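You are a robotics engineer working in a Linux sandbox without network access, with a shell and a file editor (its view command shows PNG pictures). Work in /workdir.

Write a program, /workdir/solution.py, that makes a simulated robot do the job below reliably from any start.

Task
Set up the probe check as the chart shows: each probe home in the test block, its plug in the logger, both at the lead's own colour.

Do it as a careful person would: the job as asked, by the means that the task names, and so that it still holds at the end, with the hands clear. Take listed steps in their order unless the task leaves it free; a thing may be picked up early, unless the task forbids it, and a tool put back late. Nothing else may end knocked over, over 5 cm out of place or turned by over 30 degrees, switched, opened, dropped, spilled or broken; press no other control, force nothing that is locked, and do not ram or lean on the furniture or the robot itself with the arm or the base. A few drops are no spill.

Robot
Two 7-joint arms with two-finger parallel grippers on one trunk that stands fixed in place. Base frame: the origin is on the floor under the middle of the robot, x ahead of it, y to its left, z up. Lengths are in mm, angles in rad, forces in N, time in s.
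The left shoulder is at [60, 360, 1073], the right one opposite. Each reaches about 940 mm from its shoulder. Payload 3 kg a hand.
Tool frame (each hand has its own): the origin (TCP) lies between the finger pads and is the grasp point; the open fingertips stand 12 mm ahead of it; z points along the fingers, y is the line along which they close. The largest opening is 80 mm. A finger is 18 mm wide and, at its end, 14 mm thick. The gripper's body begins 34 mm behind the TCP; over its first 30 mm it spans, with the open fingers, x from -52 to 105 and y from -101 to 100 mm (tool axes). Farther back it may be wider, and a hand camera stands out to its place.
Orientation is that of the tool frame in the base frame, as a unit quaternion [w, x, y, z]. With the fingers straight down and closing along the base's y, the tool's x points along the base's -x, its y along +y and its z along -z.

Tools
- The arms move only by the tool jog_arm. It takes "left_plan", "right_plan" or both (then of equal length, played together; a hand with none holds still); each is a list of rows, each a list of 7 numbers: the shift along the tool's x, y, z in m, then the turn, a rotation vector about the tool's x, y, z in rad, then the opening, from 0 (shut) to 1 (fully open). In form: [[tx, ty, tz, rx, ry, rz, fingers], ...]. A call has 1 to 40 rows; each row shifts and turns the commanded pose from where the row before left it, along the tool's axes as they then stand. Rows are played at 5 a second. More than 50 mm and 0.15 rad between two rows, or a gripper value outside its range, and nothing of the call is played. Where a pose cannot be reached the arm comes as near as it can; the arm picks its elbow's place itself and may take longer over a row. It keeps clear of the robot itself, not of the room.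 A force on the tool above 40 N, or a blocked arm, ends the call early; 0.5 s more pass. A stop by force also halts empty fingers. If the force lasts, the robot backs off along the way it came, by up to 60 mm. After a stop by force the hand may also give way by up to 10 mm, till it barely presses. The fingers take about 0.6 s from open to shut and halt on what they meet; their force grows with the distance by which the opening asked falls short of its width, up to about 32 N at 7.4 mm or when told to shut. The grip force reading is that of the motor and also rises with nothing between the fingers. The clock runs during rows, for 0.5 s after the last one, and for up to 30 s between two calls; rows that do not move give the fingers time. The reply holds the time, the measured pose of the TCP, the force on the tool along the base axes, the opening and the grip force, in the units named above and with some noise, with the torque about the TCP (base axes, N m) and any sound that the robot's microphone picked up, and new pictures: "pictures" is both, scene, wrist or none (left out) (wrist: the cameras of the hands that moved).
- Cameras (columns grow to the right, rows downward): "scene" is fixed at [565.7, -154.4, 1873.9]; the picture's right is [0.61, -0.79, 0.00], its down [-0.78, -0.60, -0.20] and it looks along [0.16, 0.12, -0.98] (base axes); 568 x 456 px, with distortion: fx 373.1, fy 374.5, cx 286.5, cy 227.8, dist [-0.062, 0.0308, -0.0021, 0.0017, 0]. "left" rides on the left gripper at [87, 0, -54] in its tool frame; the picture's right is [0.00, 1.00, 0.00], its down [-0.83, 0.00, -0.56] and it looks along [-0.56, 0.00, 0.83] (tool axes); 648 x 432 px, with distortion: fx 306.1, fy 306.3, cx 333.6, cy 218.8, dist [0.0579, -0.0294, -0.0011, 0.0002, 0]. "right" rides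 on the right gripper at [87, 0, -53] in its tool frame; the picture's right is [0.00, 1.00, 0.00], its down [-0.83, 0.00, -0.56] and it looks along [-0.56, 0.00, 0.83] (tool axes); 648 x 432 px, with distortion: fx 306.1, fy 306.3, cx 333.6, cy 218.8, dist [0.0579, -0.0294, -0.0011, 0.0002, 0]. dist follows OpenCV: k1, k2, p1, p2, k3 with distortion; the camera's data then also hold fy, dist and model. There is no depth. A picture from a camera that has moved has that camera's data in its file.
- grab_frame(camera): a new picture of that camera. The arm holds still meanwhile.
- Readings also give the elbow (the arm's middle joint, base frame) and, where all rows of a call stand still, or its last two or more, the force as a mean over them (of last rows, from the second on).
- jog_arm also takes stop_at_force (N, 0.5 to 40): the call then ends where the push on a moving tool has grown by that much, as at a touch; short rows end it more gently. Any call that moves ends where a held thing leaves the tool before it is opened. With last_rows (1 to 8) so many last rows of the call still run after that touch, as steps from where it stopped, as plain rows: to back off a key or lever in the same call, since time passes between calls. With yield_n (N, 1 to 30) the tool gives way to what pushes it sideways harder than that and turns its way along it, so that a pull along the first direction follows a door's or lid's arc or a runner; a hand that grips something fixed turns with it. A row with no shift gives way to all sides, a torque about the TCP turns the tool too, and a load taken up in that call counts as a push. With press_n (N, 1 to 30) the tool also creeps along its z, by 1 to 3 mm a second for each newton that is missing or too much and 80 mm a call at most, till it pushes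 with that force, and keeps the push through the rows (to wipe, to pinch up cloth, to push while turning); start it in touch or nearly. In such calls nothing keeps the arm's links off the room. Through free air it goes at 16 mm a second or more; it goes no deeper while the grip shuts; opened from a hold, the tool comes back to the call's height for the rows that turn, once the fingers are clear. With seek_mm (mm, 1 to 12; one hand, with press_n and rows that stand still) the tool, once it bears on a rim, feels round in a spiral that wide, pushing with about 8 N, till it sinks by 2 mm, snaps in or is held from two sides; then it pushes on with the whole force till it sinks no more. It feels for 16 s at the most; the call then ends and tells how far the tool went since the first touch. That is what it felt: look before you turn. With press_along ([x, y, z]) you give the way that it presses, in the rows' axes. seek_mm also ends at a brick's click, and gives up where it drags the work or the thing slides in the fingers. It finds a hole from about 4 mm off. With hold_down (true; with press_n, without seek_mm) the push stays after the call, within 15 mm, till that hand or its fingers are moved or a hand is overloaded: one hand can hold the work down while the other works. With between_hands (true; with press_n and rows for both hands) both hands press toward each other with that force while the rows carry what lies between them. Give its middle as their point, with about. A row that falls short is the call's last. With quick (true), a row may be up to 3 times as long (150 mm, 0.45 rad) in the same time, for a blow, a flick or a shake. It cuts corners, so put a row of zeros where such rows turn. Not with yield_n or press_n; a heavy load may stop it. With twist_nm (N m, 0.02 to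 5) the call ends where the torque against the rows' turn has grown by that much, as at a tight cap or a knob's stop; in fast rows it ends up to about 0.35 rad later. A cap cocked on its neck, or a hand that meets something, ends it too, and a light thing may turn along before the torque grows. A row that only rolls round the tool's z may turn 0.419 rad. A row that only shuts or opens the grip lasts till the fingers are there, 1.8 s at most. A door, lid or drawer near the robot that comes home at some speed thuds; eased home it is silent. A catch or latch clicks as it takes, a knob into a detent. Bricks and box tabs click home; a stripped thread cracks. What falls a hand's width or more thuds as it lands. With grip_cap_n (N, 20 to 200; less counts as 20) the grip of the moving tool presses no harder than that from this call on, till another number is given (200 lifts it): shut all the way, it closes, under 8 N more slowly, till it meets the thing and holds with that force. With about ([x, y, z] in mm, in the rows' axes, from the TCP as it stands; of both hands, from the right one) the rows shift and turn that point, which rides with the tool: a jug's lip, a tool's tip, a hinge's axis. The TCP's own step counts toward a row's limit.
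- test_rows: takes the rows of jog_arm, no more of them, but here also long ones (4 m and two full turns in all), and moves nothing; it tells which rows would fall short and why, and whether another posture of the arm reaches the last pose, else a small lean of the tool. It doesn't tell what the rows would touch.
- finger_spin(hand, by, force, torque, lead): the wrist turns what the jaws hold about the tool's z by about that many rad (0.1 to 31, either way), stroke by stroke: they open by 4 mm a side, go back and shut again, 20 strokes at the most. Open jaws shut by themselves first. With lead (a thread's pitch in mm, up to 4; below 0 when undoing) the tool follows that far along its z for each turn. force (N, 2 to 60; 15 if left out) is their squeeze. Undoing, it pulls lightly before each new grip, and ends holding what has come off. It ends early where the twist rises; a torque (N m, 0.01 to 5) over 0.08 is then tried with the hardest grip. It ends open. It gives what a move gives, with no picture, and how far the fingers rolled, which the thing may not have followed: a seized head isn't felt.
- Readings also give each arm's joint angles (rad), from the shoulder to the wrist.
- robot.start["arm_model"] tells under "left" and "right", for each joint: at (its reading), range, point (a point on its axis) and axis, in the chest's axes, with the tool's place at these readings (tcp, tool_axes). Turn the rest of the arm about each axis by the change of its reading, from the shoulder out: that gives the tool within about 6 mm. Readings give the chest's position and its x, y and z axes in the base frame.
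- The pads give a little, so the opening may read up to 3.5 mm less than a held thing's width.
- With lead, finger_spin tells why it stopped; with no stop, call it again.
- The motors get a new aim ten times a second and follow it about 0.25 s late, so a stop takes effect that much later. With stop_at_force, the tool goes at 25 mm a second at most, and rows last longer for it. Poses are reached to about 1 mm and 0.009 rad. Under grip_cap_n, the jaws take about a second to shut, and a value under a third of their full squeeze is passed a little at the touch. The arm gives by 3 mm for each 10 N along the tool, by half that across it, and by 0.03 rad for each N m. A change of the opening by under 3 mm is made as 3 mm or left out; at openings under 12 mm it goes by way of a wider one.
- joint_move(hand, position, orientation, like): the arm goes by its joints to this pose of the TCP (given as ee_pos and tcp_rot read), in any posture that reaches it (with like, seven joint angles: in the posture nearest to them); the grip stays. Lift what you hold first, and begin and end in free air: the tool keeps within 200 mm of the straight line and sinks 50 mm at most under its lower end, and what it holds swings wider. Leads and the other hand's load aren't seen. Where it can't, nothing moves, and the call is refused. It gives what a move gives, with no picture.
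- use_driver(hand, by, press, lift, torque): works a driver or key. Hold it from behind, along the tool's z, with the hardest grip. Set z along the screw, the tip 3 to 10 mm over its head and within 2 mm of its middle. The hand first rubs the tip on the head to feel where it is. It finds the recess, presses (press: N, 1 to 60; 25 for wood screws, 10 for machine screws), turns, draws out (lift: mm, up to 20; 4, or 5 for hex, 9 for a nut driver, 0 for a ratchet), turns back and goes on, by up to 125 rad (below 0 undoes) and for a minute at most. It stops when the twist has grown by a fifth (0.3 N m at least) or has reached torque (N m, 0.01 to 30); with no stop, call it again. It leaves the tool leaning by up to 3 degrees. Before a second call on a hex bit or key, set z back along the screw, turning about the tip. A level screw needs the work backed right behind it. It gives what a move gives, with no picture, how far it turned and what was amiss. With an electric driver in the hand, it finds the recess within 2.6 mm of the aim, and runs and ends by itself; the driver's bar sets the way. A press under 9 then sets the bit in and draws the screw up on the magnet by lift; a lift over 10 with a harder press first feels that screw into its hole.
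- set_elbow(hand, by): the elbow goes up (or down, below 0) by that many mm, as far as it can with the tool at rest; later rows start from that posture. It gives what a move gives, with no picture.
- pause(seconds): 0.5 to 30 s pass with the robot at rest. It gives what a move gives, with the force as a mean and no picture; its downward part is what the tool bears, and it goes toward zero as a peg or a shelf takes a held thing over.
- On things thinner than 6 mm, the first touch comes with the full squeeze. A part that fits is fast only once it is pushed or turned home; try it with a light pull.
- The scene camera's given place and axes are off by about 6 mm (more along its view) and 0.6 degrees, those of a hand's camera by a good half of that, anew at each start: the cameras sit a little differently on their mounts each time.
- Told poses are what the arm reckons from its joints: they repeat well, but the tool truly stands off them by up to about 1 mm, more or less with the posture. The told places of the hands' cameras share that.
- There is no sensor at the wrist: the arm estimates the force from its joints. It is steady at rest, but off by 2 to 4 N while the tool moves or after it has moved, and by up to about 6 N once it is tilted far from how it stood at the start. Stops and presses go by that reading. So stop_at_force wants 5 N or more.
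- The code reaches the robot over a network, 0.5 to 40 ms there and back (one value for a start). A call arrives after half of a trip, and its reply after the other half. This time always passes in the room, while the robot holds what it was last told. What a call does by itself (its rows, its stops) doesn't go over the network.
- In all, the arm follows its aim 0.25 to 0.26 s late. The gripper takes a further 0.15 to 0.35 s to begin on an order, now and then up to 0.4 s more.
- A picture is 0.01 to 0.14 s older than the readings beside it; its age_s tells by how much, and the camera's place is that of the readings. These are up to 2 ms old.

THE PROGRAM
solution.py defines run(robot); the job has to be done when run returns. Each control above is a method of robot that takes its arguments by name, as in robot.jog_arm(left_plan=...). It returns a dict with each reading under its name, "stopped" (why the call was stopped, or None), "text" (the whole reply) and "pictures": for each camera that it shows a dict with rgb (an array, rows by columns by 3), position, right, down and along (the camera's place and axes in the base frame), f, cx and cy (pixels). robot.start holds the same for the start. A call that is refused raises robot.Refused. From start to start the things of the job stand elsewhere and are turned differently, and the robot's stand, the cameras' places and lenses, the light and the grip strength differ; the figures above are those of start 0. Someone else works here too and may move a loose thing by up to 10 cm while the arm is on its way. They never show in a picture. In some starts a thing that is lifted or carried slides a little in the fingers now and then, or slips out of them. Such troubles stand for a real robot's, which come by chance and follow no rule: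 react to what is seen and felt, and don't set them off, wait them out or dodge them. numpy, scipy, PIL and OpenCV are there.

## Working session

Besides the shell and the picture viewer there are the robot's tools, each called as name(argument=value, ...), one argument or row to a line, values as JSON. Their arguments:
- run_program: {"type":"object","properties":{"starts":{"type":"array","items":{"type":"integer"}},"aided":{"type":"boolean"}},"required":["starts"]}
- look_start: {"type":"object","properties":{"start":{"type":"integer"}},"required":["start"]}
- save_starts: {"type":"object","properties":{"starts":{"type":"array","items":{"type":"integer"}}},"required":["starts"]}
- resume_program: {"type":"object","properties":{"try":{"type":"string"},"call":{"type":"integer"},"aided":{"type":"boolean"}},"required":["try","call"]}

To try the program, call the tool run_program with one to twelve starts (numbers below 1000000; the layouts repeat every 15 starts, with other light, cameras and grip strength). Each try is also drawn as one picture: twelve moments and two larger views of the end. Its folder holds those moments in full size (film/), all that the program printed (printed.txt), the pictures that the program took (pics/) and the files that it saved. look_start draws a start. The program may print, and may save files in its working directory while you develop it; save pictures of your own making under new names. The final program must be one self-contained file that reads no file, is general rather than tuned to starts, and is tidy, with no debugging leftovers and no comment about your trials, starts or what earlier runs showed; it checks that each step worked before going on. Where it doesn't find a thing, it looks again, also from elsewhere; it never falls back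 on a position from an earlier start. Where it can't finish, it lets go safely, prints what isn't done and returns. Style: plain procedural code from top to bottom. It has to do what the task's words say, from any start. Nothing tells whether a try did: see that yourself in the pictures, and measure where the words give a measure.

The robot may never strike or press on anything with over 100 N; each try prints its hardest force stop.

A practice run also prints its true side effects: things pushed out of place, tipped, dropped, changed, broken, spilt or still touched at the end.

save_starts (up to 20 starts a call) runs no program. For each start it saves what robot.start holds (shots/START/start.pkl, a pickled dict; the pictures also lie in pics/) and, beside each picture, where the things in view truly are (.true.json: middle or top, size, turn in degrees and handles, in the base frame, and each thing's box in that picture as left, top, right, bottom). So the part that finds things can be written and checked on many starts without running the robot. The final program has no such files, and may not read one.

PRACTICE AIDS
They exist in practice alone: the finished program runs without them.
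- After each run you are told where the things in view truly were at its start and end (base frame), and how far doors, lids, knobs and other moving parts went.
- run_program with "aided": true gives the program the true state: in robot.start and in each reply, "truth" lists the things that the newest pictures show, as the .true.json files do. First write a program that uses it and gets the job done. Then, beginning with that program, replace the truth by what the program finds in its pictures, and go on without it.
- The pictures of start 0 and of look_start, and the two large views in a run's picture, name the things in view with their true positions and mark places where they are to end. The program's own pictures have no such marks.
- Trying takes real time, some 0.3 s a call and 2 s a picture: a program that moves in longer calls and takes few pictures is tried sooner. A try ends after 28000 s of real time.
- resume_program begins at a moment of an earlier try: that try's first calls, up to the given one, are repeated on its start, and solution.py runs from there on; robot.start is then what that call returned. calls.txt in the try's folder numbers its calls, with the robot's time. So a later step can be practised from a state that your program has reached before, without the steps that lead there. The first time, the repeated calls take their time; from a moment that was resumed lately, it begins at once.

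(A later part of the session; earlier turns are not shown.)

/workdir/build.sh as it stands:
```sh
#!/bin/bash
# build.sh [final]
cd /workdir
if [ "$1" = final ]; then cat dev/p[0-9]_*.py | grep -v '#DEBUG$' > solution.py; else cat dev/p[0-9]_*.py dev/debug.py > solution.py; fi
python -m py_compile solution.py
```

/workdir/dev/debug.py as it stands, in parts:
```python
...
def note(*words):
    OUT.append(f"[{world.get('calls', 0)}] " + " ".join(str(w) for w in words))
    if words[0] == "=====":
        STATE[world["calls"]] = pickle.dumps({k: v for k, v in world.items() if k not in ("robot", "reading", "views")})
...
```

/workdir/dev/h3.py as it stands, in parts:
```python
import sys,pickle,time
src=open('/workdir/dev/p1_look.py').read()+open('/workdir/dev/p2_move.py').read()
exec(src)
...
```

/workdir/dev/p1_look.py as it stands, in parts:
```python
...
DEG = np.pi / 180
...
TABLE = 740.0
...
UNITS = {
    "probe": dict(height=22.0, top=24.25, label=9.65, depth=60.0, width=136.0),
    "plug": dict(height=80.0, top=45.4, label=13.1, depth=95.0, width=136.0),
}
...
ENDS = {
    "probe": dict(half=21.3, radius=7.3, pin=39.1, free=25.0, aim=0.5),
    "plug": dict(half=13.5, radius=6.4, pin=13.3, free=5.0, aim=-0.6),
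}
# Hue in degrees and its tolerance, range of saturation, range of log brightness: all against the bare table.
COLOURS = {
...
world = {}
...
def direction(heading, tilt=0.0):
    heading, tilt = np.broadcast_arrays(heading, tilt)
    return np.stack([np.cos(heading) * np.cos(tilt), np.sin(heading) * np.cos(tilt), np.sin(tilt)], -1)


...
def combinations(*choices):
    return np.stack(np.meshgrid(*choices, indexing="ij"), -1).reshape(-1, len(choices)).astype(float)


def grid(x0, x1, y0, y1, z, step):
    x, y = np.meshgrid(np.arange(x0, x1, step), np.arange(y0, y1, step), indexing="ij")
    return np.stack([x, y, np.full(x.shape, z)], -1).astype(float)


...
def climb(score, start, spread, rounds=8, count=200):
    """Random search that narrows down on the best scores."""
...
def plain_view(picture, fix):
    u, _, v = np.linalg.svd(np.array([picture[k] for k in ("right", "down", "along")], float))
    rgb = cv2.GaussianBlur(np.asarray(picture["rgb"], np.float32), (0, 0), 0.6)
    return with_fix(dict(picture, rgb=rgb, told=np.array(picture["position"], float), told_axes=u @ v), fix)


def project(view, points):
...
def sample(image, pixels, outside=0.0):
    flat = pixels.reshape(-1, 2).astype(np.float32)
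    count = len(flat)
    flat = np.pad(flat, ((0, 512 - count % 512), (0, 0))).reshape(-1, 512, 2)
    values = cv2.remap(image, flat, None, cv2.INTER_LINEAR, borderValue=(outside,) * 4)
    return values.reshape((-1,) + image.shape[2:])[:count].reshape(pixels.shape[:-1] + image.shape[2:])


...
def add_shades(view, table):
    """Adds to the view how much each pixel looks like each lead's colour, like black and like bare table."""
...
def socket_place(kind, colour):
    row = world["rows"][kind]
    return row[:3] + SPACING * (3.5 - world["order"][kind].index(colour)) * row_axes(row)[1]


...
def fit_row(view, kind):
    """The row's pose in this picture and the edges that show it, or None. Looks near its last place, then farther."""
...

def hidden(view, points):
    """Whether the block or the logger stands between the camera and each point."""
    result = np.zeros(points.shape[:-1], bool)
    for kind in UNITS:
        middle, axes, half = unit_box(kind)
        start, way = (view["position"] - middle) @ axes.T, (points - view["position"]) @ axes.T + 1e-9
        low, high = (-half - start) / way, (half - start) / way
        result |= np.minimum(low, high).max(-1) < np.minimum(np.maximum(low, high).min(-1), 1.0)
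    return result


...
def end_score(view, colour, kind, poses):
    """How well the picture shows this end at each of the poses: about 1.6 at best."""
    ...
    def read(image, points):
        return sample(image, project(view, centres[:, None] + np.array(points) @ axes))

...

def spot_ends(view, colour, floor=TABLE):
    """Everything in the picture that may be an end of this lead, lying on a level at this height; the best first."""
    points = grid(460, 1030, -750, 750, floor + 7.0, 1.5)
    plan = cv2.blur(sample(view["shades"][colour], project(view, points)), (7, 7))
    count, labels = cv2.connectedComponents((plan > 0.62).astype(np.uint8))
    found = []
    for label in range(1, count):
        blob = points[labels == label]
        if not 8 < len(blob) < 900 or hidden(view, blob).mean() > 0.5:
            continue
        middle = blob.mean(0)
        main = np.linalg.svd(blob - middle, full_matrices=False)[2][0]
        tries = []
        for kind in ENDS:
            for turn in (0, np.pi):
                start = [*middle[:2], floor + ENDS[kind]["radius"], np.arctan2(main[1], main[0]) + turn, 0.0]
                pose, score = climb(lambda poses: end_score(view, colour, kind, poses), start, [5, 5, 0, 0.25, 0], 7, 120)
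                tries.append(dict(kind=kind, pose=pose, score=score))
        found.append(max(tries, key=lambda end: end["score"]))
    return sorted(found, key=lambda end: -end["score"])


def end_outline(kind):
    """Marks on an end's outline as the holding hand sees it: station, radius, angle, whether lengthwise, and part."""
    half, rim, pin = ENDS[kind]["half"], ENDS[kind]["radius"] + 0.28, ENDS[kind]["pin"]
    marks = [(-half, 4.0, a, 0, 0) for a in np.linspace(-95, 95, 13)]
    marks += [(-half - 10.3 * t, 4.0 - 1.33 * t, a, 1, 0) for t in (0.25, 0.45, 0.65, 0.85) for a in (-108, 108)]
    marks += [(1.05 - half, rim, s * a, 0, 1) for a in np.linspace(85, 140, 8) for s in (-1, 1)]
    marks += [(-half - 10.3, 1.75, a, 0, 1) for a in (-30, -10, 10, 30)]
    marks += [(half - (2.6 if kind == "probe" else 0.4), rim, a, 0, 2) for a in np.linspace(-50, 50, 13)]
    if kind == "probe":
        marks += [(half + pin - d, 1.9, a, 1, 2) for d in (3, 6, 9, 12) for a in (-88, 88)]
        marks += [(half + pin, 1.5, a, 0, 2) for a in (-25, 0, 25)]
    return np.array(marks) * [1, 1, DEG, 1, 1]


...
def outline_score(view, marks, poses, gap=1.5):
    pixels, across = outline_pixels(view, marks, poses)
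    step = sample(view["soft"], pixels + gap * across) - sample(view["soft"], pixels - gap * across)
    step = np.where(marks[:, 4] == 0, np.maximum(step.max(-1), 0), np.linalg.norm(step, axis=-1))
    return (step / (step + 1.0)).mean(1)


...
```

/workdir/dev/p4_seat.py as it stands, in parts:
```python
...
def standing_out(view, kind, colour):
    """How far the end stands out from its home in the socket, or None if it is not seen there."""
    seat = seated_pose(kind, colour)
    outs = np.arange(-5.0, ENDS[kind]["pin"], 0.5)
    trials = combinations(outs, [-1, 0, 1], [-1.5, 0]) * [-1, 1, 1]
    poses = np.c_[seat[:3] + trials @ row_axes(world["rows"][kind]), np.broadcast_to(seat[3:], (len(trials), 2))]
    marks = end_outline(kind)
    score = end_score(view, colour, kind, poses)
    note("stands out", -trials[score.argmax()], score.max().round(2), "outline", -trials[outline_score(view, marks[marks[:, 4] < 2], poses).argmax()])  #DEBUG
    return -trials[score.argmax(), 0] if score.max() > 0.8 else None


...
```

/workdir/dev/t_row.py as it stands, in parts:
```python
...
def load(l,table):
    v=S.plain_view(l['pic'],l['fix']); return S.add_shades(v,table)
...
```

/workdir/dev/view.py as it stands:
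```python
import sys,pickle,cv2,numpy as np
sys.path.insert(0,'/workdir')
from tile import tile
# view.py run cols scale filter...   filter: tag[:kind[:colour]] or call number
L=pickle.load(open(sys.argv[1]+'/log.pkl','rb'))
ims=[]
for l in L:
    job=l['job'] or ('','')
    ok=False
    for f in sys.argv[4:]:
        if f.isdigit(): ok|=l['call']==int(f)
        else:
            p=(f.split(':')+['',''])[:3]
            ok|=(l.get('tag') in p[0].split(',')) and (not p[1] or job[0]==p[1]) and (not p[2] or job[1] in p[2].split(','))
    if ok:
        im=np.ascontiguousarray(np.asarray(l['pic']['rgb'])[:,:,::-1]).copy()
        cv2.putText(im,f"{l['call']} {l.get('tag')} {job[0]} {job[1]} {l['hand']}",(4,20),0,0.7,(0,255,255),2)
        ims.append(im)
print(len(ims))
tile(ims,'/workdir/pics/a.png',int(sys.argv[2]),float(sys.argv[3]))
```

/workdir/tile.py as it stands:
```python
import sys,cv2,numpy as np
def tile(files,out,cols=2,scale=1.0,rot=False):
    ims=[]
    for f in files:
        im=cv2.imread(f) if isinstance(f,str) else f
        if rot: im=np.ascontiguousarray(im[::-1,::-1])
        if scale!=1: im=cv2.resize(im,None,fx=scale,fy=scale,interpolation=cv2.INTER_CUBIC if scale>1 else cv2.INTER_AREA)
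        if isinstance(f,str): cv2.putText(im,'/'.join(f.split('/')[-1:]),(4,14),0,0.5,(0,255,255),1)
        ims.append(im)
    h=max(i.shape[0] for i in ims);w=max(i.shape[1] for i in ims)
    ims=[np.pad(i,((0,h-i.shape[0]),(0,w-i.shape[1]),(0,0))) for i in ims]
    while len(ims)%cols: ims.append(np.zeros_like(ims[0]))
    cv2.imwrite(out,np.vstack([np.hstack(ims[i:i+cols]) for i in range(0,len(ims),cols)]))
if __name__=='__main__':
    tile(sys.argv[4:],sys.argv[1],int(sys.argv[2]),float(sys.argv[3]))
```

View /workdir/pics/a.png

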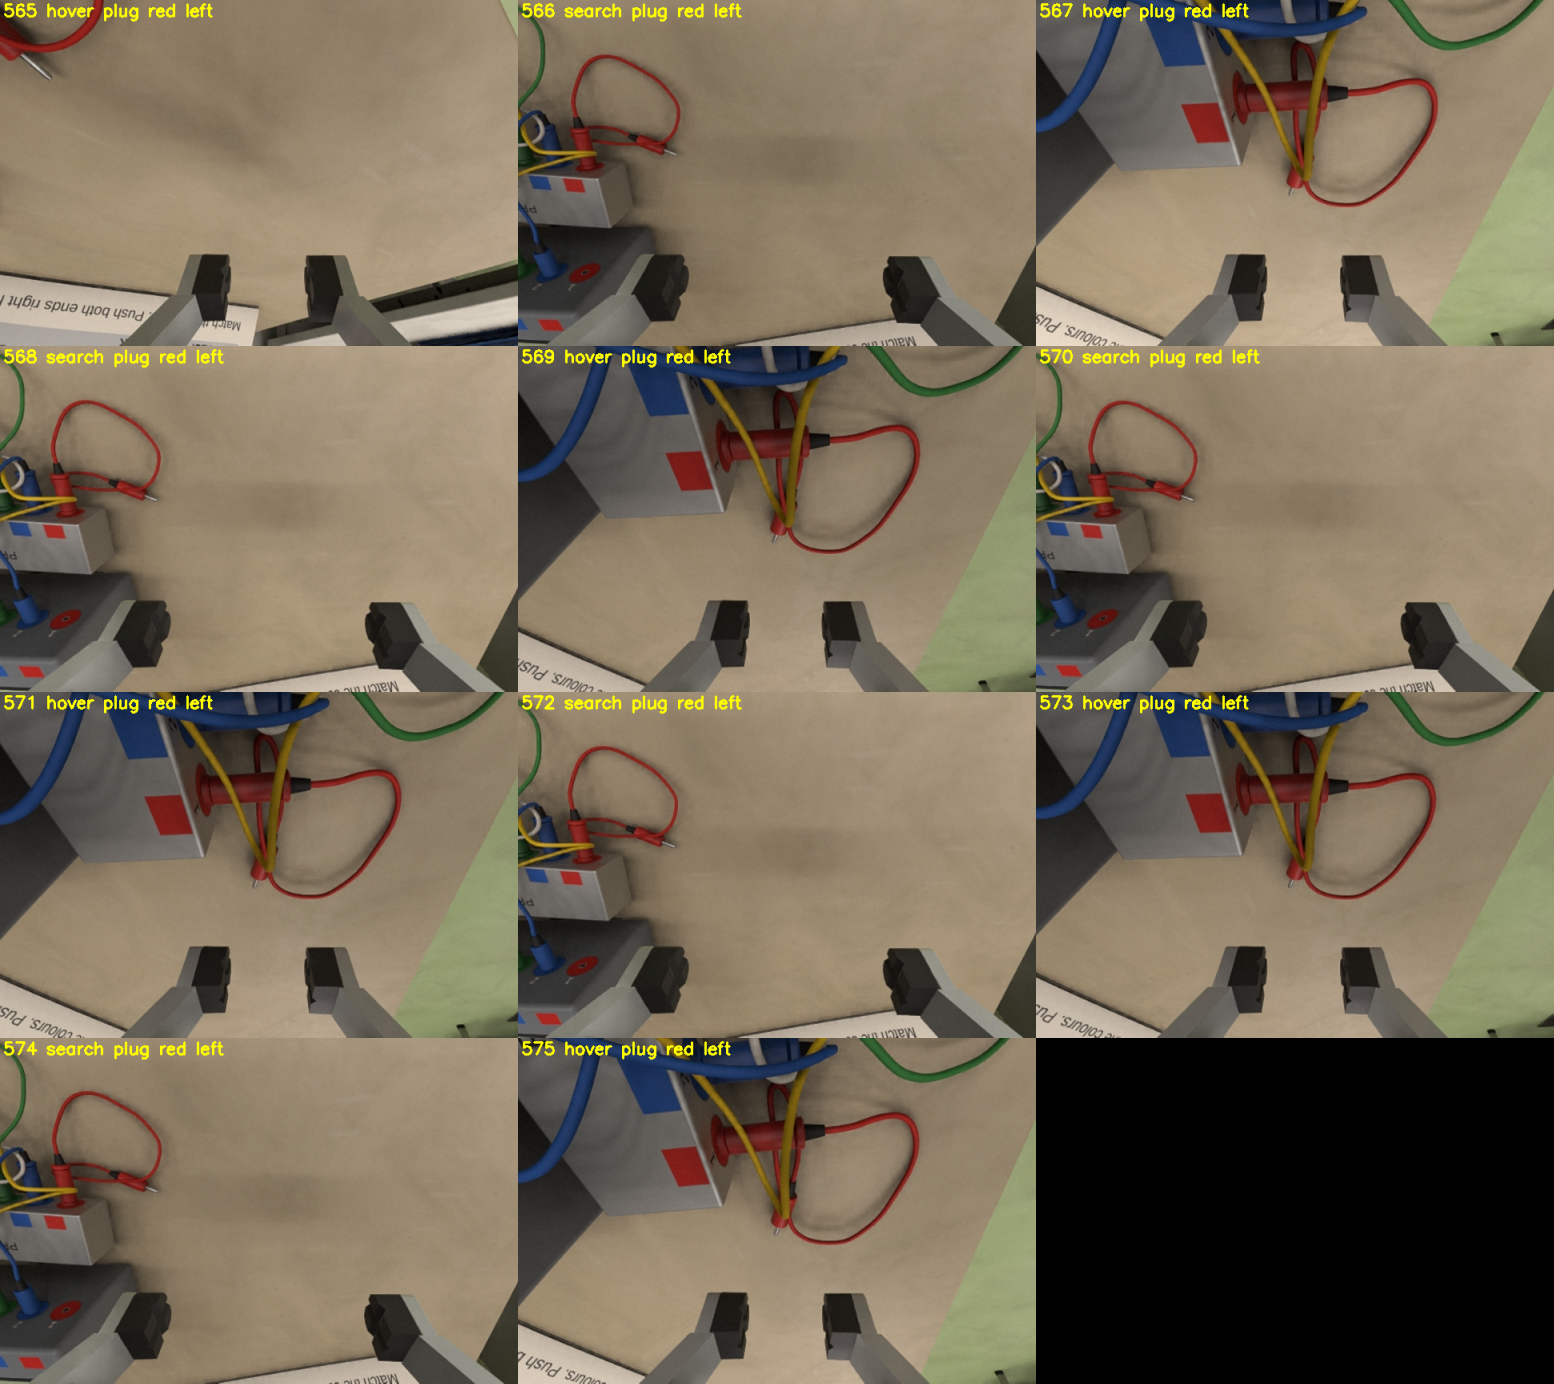

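```bash
cd /workdir && for r in 30 33 42; do grep "outs" runs/016_start$r/notes.txt | sed -E "s/np.float64//g; s/[()',]//g" | cut -c1-150; done; grep -h -B1 "=====" runs/016_start3[0236]/notes.txt | grep "stands out" | sed -E 's/ +/ /g' | awk '{printf "%s | ", $0; if (NR%3==0) print ""}' | sed -E 's/stands out//g; s/outline/o/g' ; python dev/view.py runs/016_start33 2 1.0 after
```

```text
[507] outs probe [red None blue None green -4.5 yellow -4.0 white -2.5 brown -5.0 purple -5.0 orange None]
[508] outs probe [red -3.5 blue None green -1.5 yellow -1.5 white -4.5 brown -2.5 purple -3.0 orange -3.0]
[509] outs plug [red -5.0 blue None green -5.0 yellow -3.5 white -3.0 brown -2.0 purple -1.5 orange -4.0]
[510] outs plug [red -1.5 blue None green -1.0 yellow -1.5 white -3.5 brown -3.0 purple 0.0 orange -2.5]
[513] outs probe [red None blue None green -2.0 yellow -5.0 white -4.0 brown -2.0 purple -5.0 orange -3.0]
[514] outs probe [red -2.5 blue None green -3.0 yellow -2.5 white -3.5 brown -2.0 purple -1.0 orange -3.5]
[515] outs plug [red None blue None green -2.0 yellow -4.5 white None brown -2.5 purple -2.0 orange -4.0]
[516] outs plug [red -3.5 blue None green -1.0 yellow -1.5 white -4.0 brown -4.0 purple -1.0 orange -3.0]
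[574] outs probe [red -5.0 blue -3.5 green -5.0 yellow -5.0 white -5.0 brown -2.5 purple None orange None]
[575] outs probe [red -1.0 blue -1.5 green -1.0 yellow -1.5 white -3.5 brown -1.5 purple -3.0 orange -3.0]
[576] outs plug [red -5.0 blue -2.0 green -2.0 yellow -2.0 white -4.5 brown -2.5 purple -1.5 orange None]
[577] outs plug [red -1.0 blue -1.0 green -1.5 yellow -1.5 white -5.0 brown -1.0 purple -0.5 orange -3.0]
[580] outs probe [red None blue -2.5 green -2.5 yellow -4.5 white -5.0 brown -4.0 purple -5.0 orange None]
[581] outs probe [red -3.5 blue -2.5 green -1.5 yellow -1.5 white -4.0 brown -1.5 purple -4.5 orange None]
[582] outs plug [red None blue -1.5 green -1.5 yellow -4.5 white -5.0 brown -4.0 purple -2.0 orange -4.0]
[583] outs plug [red -0.5 blue -0.5 green -1.0 yellow -1.5 white None brown -1.0 purple -1.5 orange -2.0]
[590] outs probe [red None blue 15.0 green None yellow None white -5.0 brown -5.0 purple -5.0 orange None]
[591] outs probe [red -1.5 blue 17.0 green -1.0 yellow -2.5 white -3.5 brown -4.5 purple -3.0 orange -2.5]
[592] outs plug [red -4.0 blue None green -2.0 yellow -2.0 white None brown -1.5 purple -1.5 orange -2.5]
[593] outs plug [red -1.5 blue None green -2.0 yellow -2.0 white None brown -3.0 purple -1.0 orange -3.0]
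[596] outs probe [red None blue None green -1.0 yellow -2.0 white None brown -4.5 purple -5.0 orange 3.0]
[597] outs probe [red None blue 15.0 green -1.5 yellow -1.5 white None brown -1.5 purple -2.0 orange -1.5]
[598] outs plug [red None blue None green -1.5 yellow -2.0 white None brown -0.5 purple -2.0 orange -4.5]
[599] outs plug [red -0.5 blue None green -1.5 yellow -2.5 white None brown -4.5 purple -1.5 orange -2.0]
[53]  [-5. -0. 1.5] 1.02 o [-2.5 -0. 1.5] | [88]  [-2.5 -0. -0. ] 1.04 o [-2. -0. 1.5] | [239]  [-3.5 -0. 1.5] 0.98 o [-2. -0. 1.5] | 
[274]  [-2.5 -0. 1.5] 1.1 o [-2. -0. 1.5] | [359]  [13. -1. 1.5] 0.36 o [-0.5 -0. -0. ] | [383]  [-3. -0. 1.5] 0.96 o [-2. -0. 1.5] | 
[407]  [-4.5 1. -0. ] 0.98 o [-1.5 -0. 1.5] | [431]  [-3. -0. 1.5] 0.82 o [-2. -0. 1.5] | [456]  [-3.5 -0. 1.5] 0.88 o [-2. -0. 1.5] | 
[480]  [-4. -1. 1.5] 0.89 o [-1.5 -0. 1.5] | [505]  [-3.5 -0. 1.5] 0.91 o [-2. -0. 1.5] | [54]  [-3. -0. 1.5] 1.09 o [-1.5 -0. 1.5] | 
[89]  [-5. -0. 1.5] 1.05 o [-2.5 -0. 1.5] | [220]  [-1. -0. -0.] 1.24 o [-1. -0. 1.5] | [256]  [-3. -0. 1.5] 1.08 o [-1.5 -0. 1.5] | 
[402]  [-4.5 -0. -0. ] 0.7 o [-1.5 -0. 1.5] | [426]  [-2. -0. -0.] 0.73 o [-2. -0. 1.5] | [451]  [ 0. -0. -0.] 1.12 o [-2.5 -0. 1.5] | 
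[475]  [-2. -0. -0.] 0.84 o [-2. -0. 1.5] | [500]  [-2.5 -1. -0. ] 0.8 o [-2. -0. 1.5] | [524]  [-2. -0. -0.] 0.83 o [-2. -0. 1.5] | 
[565]  [-5. -0. -0.] 0.89 o [-2. -0. 1.5] | [53]  [-5. -0. 1.5] 1.02 o [-2.5 -0. 1.5] | [88]  [-3.5 -0. 1.5] 1.0 o [-2. -0. 1.5] | 
[223]  [-4. -0. 1.5] 1.03 o [-2.5 -0. 1.5] | [259]  [-3. -0. 1.5] 1.12 o [-1.5 -0. 1.5] | [387]  [-4. -1. 1.5] 0.75 o [-2. -0. 1.5] | 
[412]  [13. -0. 1.5] 0.15 o [-0.5 -0. -0. ] | [445]  [ 0.5 -1. 1.5] 0.92 o [-2. -0. 1.5] | [469]  [-2.5 -1. -0. ] 0.78 o [-2. -0. 1.5] | 
[493]  [-3.5 -0. 1.5] 0.84 o [-1.5 -0. 1.5] | [524]  [-4.5 -1. 1.5] 0.85 o [-2. -0. 1.5] | [547]  [-3. 1. 1.5] 0.88 o [-1. -0. 1.5] | 
[571]  [-4.5 -0. 1.5] 0.84 o [-2. -0. 1.5] | [53]  [-5. -0. 1.5] 0.98 o [-2.5 -0. 1.5] | [89]  [-3.5 -0. 1.5] 1.03 o [-2. -0. 1.5] | 
[203]  [-1. -0. -0.] 1.04 o [-0.5 -0. 1.5] | [284]  [-2.5 -0. -0. ] 1.03 o [-2. -0. 1.5] | [319]  [-3. -0. 1.5] 1.02 o [-2. -0. 1.5] | 
[449]  [-4. -1. 1.5] 0.71 o [-1.5 -0. 1.5] | [473]  [ 2.5 -1. 1.5] 0.6 o [ 0. -0. -0.] | [497]  [-4. -1. 1.5] 0.95 o [-1.5 -0. 1.5] | 
[522]  [-2.5 -0. -0. ] 0.91 o [-0.5 -0. -0. ] | [546]  [-3.5 -0. 1.5] 0.75 o [-2. -0. 1.5] | [571]  [-3.5 -0. 1.5] 0.9 o [-2. -0. 1.5] | 
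[595]  [-3.5 -1. 1.5] 0.92 o [-1.5 -0. 1.5] | [620]  [-4.5 -1. 1.5] 0.97 o [-2. -0. 1.5] | 8
```

View /workdir/pics/a.png

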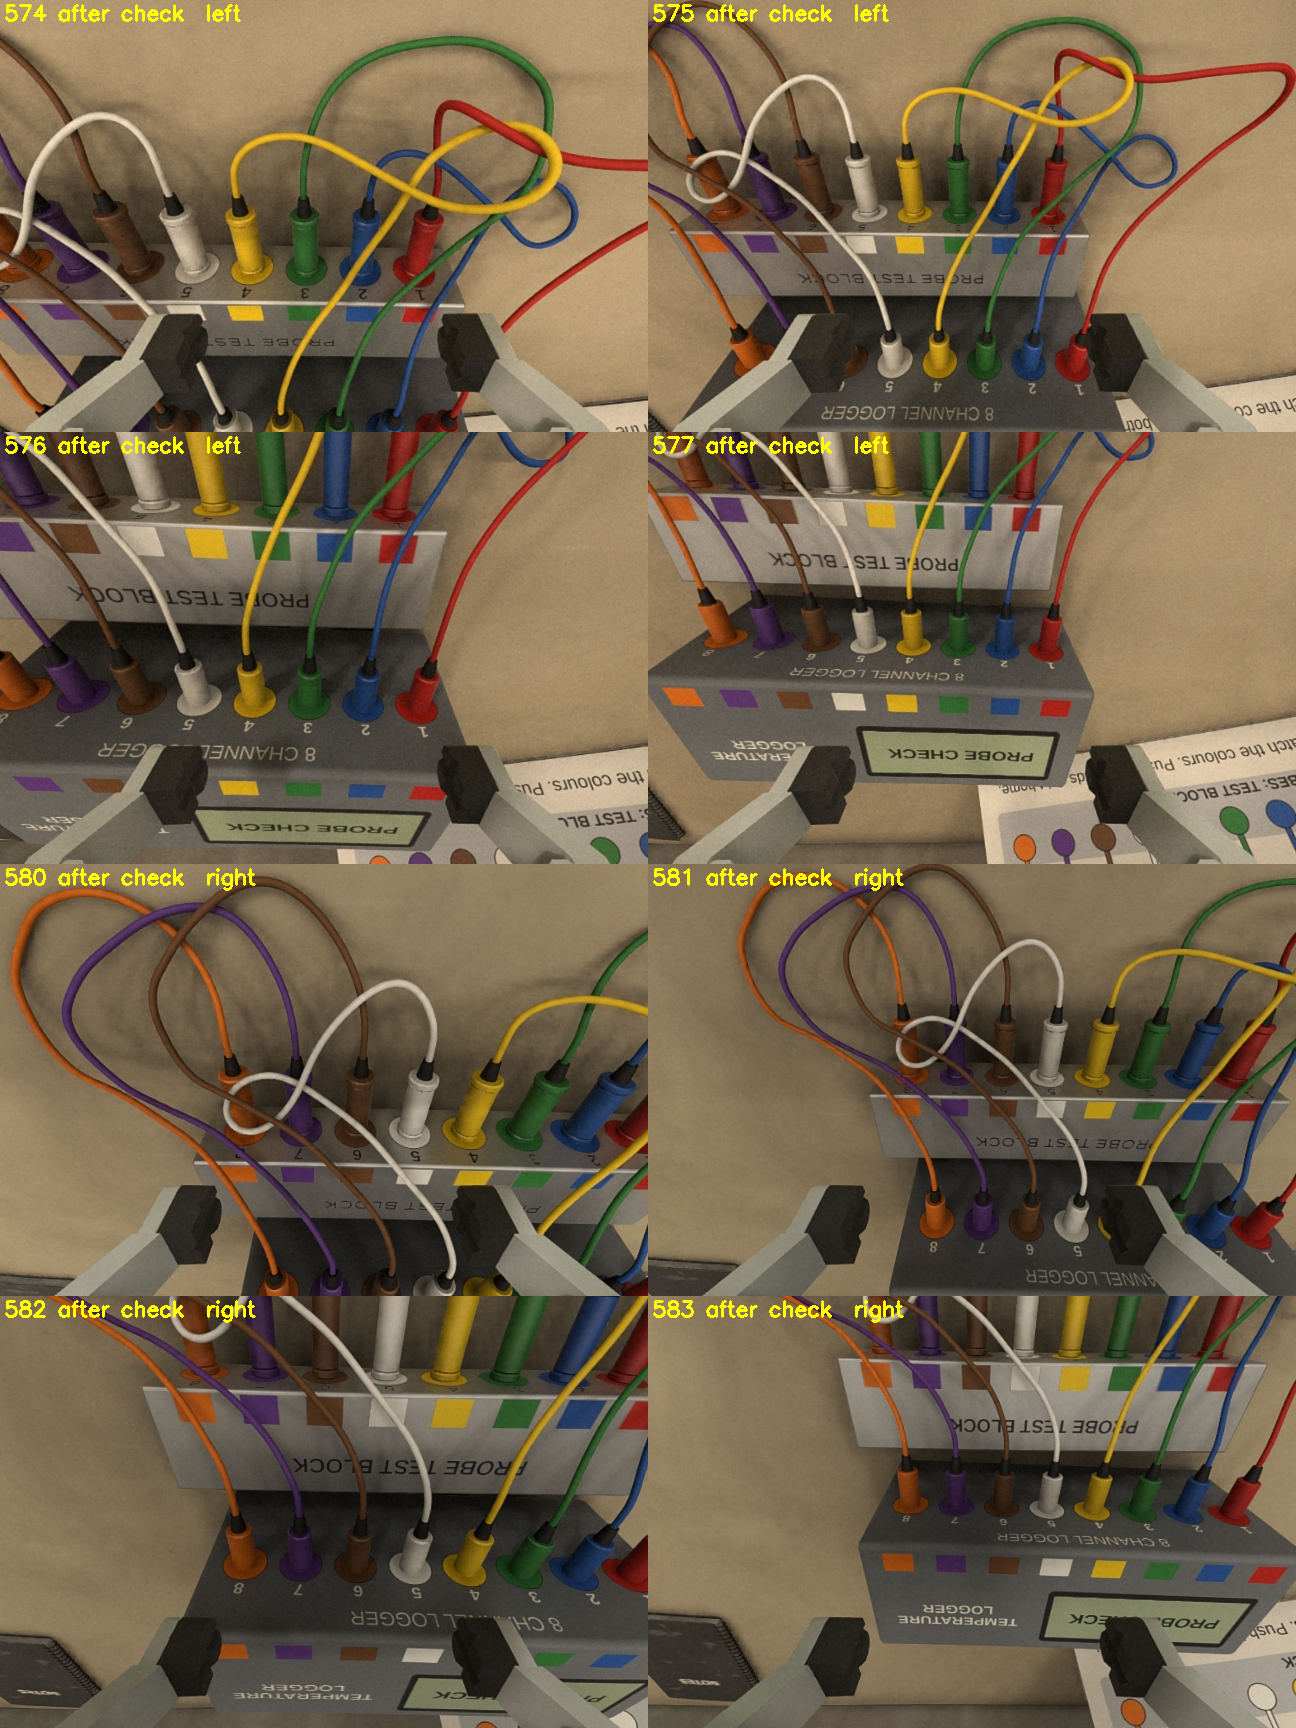

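```bash
cd /workdir && mkdir -p dev/old4 && cp dev/p[0-9]_*.py dev/debug.py dev/old4/ && python - <<'E'
import re
p=open('dev/p1_look.py').read()
p=p.replace('''# Hue in degrees''','''CORD = dict(half=12.0, radius=2.0)
# Hue in degrees''')
p=p.replace('''def hidden(view, points):''','''def surfaces(height):
    """Grids of points at this height over the table, over the block's top and over the logger's."""
    tops = [middle + grid(-half[0], half[0], -half[1], half[1], half[2] + height, 1.5) @ axes
            for middle, axes, half in map(unit_box, UNITS)]
    return [grid(460, 1030, -750, 750, TABLE + height, 1.5)] + tops


def hidden(view, points):''')
a=p.index('def spot_ends'); b=p.index('def end_outline')
p=p[:a]+'''def spot_ends(view, colour):
    """Everything in the picture that may be an end of this lead, lying on the table or on a unit; the best first."""
    found = []
    for points in surfaces(7.0):
        plan = cv2.blur(sample(view["shades"][colour], project(view, points)), (7, 7))
        count, labels = cv2.connectedComponents((plan > 0.62).astype(np.uint8))
        for blob in (points[labels == label] for label in range(1, count)):
            if not 8 < len(blob) < 900 or hidden(view, blob).mean() > 0.5:
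                continue
            middle, tries = blob.mean(0), []
            main = np.linalg.svd(blob - middle, full_matrices=False)[2][0]
            for kind, shape in ENDS.items():
                for turn in (0, np.pi):
                    start = [*middle[:2], middle[2] - 7.0 + shape["radius"], np.arctan2(main[1], main[0]) + turn, 0.0]
                    pose, score = climb(lambda poses: end_score(view, colour, kind, poses), start, [5, 5, 0, 0.25, 0], 7, 120)
                    tries.append(dict(kind=kind, pose=pose, score=score))
            found.append(max(tries, key=lambda end: end["score"]))
    return sorted(found, key=lambda end: -end["score"])


def cord_pieces(view, colour, near):
    """Poses of short straight pieces of this lead's cord, on the table or on a unit; the nearest to a place first."""
    pieces = []
    for points in surfaces(CORD["radius"]):
        seen = ((sample(view["shades"][colour], project(view, points)) > 0.5) & ~hidden(view, points)).astype(np.uint8)
        thick = cv2.dilate(cv2.erode(seen, np.ones((6, 6), np.uint8)), np.ones((21, 21), np.uint8))
        cord = points[seen > thick]
        for point in cord[::5]:
            piece = cord[np.linalg.norm(cord - point, axis=1) < CORD["half"]]
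            _, spread, axes = np.linalg.svd(piece - piece.mean(0))
            if len(piece) > 25 and spread[0] > 3.5 * spread[1] and all(np.linalg.norm(p[:3] - point) > 15 for p in pieces):
                pieces.append(np.r_[piece.mean(0), np.arctan2(axes[0, 1], axes[0, 0]), 0.0])
    return sorted(pieces, key=lambda piece: np.linalg.norm(piece[:2] - near[:2]))


'''+p[b:]
p+='''

def in_socket(view, kind, colour):
    """How far the end stands out from its home in the socket and its pose, or None if it is not seen there."""
    shape, marks = ENDS[kind], end_outline(kind)
    out, yaw, droop = combinations(np.arange(-2, shape["pin"] - 4, 0.5), np.linspace(-1, 1, 9), (0.4, 0.7, 1.0)).T
    play = np.where(shape["pin"] - out < shape["free"], 1.4 / (shape["pin"] - out), 0.01)
    angles = np.stack([world["rows"][kind][3] + yaw * play, droop * play], 1)
    poses = np.c_[socket_place(kind, colour) - (shape["half"] + out)[:, None] * direction(*angles.T), angles]
    score = outline_score(view, marks[marks[:, 4] < 2], poses) + 0.3 * end_score(view, colour, kind, poses)
    best = score.argmax()
    note("in socket", colour, kind, out[best], (poses[best, 3:] - [world["rows"][kind][3], 0]) / DEG, poses[best, :3], score[best].round(2))  #DEBUG
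    return (out[best], poses[best]) if score[best] > 0.5 else None
'''
open('dev/p1_look.py','w').write(p)
E
cat > dev/t_sock.py <<'E'
import sys,pickle,glob,numpy as np
sys.path.insert(0,'/workdir')
import solution as S
S.note=lambda *w: res.append(w)
for run in sys.argv[2:]:
    L=pickle.load(open(run+'/log.pkl','rb'))
    for l in L:
        if l.get('tag') not in sys.argv[1].split(','): continue
        S.world.update(rows=dict(l['rows']),order=l['order'])
        v=S.add_shades(S.plain_view(l['pic'],l['fix']),l['table'])
        line=f"{run[-2:]} {l['call']} {l['tag']} "
        jobs=[l['job']] if l['tag']!='after' else None
        if l['tag']=='after':
            kind=min(S.UNITS,key=lambda k:abs(l['pose'][0][0]+37-l['rows'][k][0]))
            if l['pose'][0][2]-l['rows'][kind][2]<100: continue
            jobs=[(kind,c) for c in l['order'][kind]]
        for kind,c in jobs:
            f=S.fit_row(v,kind)
            if f: S.world['rows'][kind]=f[0]
            res=[]; S.in_socket(v,kind,c); w=res[-1]
            line+=f" {c[:3]}{'*' if (kind,c) in l['home'] else ''} {w[3]:.1f}/{w[-1]:.2f}"
        print(line)
E
./build.sh && python dev/t_sock.py after runs/016_start{30,32,33,38,42} && python dev/t_sock.py part,seated runs/016_start{30,32,33,42} | awk '{printf "%-34s", $0; if (NR%5==0) print ""}'
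```

```text
30 508 after  red* -1.0/0.89 blu 35.0/0.32 gre* -1.0/1.21 yel* -1.0/1.20 whi* -1.0/1.12 bro* -1.0/1.15 pur* -0.5/1.10 ora* -1.0/1.17
30 510 after  red* -0.5/1.17 blu -2.0/0.37 gre* -0.5/1.06 yel* -0.5/1.14 whi* -0.5/1.07 bro* -0.5/1.05 pur* 0.0/1.13 ora* -0.5/1.22
30 514 after  red* -0.5/0.94 blu 35.0/0.35 gre* -1.0/1.15 yel* -1.0/1.21 whi* -1.0/1.08 bro* -1.0/0.95 pur* -1.0/0.96 ora* -1.0/1.06
30 516 after  red* -0.5/1.21 blu -2.0/0.29 gre* 0.0/1.04 yel* -0.5/1.13 whi* -0.5/0.97 bro* -0.5/1.04 pur* -0.5/1.01 ora* -1.0/1.17
32 568 after  red* 0.0/1.00 blu* -1.0/1.02 gre* 0.0/1.09 yel* -1.5/1.16 whi* -2.0/1.05 bro* 0.0/1.09 pur* -2.0/0.95 ora* -2.0/0.87
32 570 after  red -2.0/0.37 blu* -0.5/0.98 gre* -0.5/0.95 yel* -0.5/1.05 whi* -0.5/1.04 bro* 0.0/0.97 pur* 0.0/1.06 ora* -0.5/1.12
32 574 after  red* 0.0/1.08 blu* -1.5/1.01 gre* -0.5/1.06 yel* -1.5/1.16 whi* -1.5/1.02 bro* -0.5/0.99 pur* -1.0/0.77 ora* -2.0/0.85
32 576 after  red 9.0/0.11 blu* -0.5/0.99 gre* -0.5/0.90 yel* -1.0/1.05 whi* -1.0/0.93 bro* -0.5/0.91 pur* -1.0/0.88 ora* -1.0/1.13
33 575 after  red* -1.0/1.13 blu* -1.5/1.00 gre* -1.0/1.17 yel* -1.0/1.20 whi* -1.5/1.07 bro* -0.5/1.07 pur* -1.5/0.86 ora* -0.5/0.96
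33 577 after  red* 0.0/1.16 blu* -1.0/0.98 gre* -0.5/0.97 yel* -0.5/1.08 whi* -0.5/0.99 bro* 0.0/1.01 pur* -0.5/1.05 ora* -0.5/1.19
33 581 after  red* -2.0/0.84 blu* -1.0/1.15 gre* -1.0/1.12 yel* -1.0/1.19 whi* -1.0/1.08 bro* -0.5/1.03 pur* -0.5/0.79 ora* -1.0/0.99
33 583 after  red* 0.5/1.21 blu* -0.5/1.10 gre* 0.0/1.03 yel* -0.5/1.10 whi* -0.5/0.98 bro* 0.0/0.97 pur* -1.0/0.99 ora* -1.0/1.13
38 603 after  red* -1.5/0.96 blu* -2.0/0.84 gre* -2.0/0.88 yel* -1.0/1.09 whi* 0.0/1.05 bro* -1.0/1.12 pur* -1.0/1.09 ora* -1.0/1.10
38 605 after  red -2.0/0.33 blu* -1.0/0.99 gre* -0.5/0.96 yel* -0.5/1.13 whi* -0.5/1.11 bro* -0.5/0.97 pur* -0.5/1.04 ora* -0.5/1.20
38 609 after  red* -1.5/0.86 blu* -1.0/0.89 gre* -0.5/0.82 yel* -1.0/1.16 whi* 0.0/1.03 bro* -1.0/1.07 pur* -1.0/1.07 ora* -1.0/1.06
38 611 after  red 9.0/0.04 blu* -0.5/1.08 gre* 0.0/0.94 yel* -0.5/1.10 whi* -0.5/0.99 bro* -1.0/1.01 pur* -1.0/1.00 ora* -1.0/1.15
42 591 after  red* -0.5/1.00 blu 17.0/0.88 gre* -1.0/0.85 yel* -1.5/1.10 whi* -1.5/1.03 bro* -1.0/1.06 pur* -1.0/1.09 ora* 0.5/1.10
42 593 after  red* -0.5/1.20 blu -2.0/0.22 gre* -1.0/1.12 yel* -0.5/1.17 whi* 0.0/0.97 bro* 0.5/1.00 pur* 0.0/1.04 ora* -0.5/1.16
42 597 after  red* 0.0/0.66 blu 15.0/1.07 gre* -0.5/1.09 yel* -1.0/1.21 whi* -1.0/0.97 bro* -1.0/1.07 pur* -1.0/1.11 ora* 0.5/1.06
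42 599 after  red* 0.0/1.22 blu -2.0/0.19 gre* -0.5/1.17 yel* -0.5/1.20 whi* 0.0/0.92 bro* 0.0/0.99 pur* -0.5/0.99 ora* -1.0/1.18
30 53 seated  ora -1.5/1.05       30 88 seated  gre -1.5/1.06       30 120 part  pur 9.0/1.07         30 168 part  yel 5.0/1.12         30 239 seated  red -1.0/1.09      
30 274 seated  bro -1.0/1.02      30 306 part  whi 8.5/1.14         30 359 seated  whi -0.5/0.85      30 383 seated  bro -1.0/0.98      30 407 seated  yel 0.0/1.06       
30 431 seated  pur -0.5/0.91      30 456 seated  gre -1.0/0.96      30 480 seated  red -0.5/1.01      30 505 seated  ora -0.5/1.02      32 54 seated  gre -0.5/1.00       
32 89 seated  ora -1.5/0.97       32 120 part  yel 8.0/1.05         32 169 part  pur 10.0/1.04        32 220 seated  bro -0.5/1.00      32 256 seated  red -0.5/1.03      
32 308 part  blu 10.0/1.06        32 356 part  whi 8.0/1.08         32 402 seated  whi 0.0/0.90       32 426 seated  blu -0.5/0.89      32 451 seated  bro -1.0/0.95      
32 475 seated  pur -1.0/0.85      32 500 seated  yel -0.5/0.99      32 524 seated  gre -1.0/0.85      32 565 seated  ora -1.0/0.94      33 53 seated  ora -1.5/1.09       
33 88 seated  gre -1.5/1.03       33 120 part  yel 7.0/1.09         33 168 part  pur 8.5/1.07         33 223 seated  red -1.5/1.08      33 259 seated  bro -1.0/1.04      
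33 291 part  whi 8.5/1.13         33 340 part  blu 11.5/1.11        33 387 seated  blu -0.5/0.96      33 412 seated  whi -0.5/0.78      33 445 seated  bro -1.0/0.92      
33 469 seated  pur -0.5/0.89      33 493 seated  yel 0.0/1.02       33 524 seated  gre -1.0/0.93      33 547 seated  red 0.5/1.00       33 571 seated  ora -0.5/0.96      
42 54 seated  gre -1.0/1.02       42 94 seated  ora 0.0/1.04        42 125 part  pur 10.0/1.04        42 173 part  yel 6.0/1.08         42 222 seated  red 0.0/1.06       
42 257 seated  bro -1.0/0.97      42 296 part  whi 4.5/1.04         42 345 part  blu 14.5/1.08        42 377 part  blu 14.5/1.10        42 442 seated  whi 0.0/0.79       
42 466 seated  bro 0.0/0.97       42 491 seated  yel -0.5/1.02      42 516 seated  pur -0.5/0.94      42 541 seated  gre -1.0/0.90      42 564 seated  red 0.0/0.99       
42 588 seated  ora -0.5/1.03      
```

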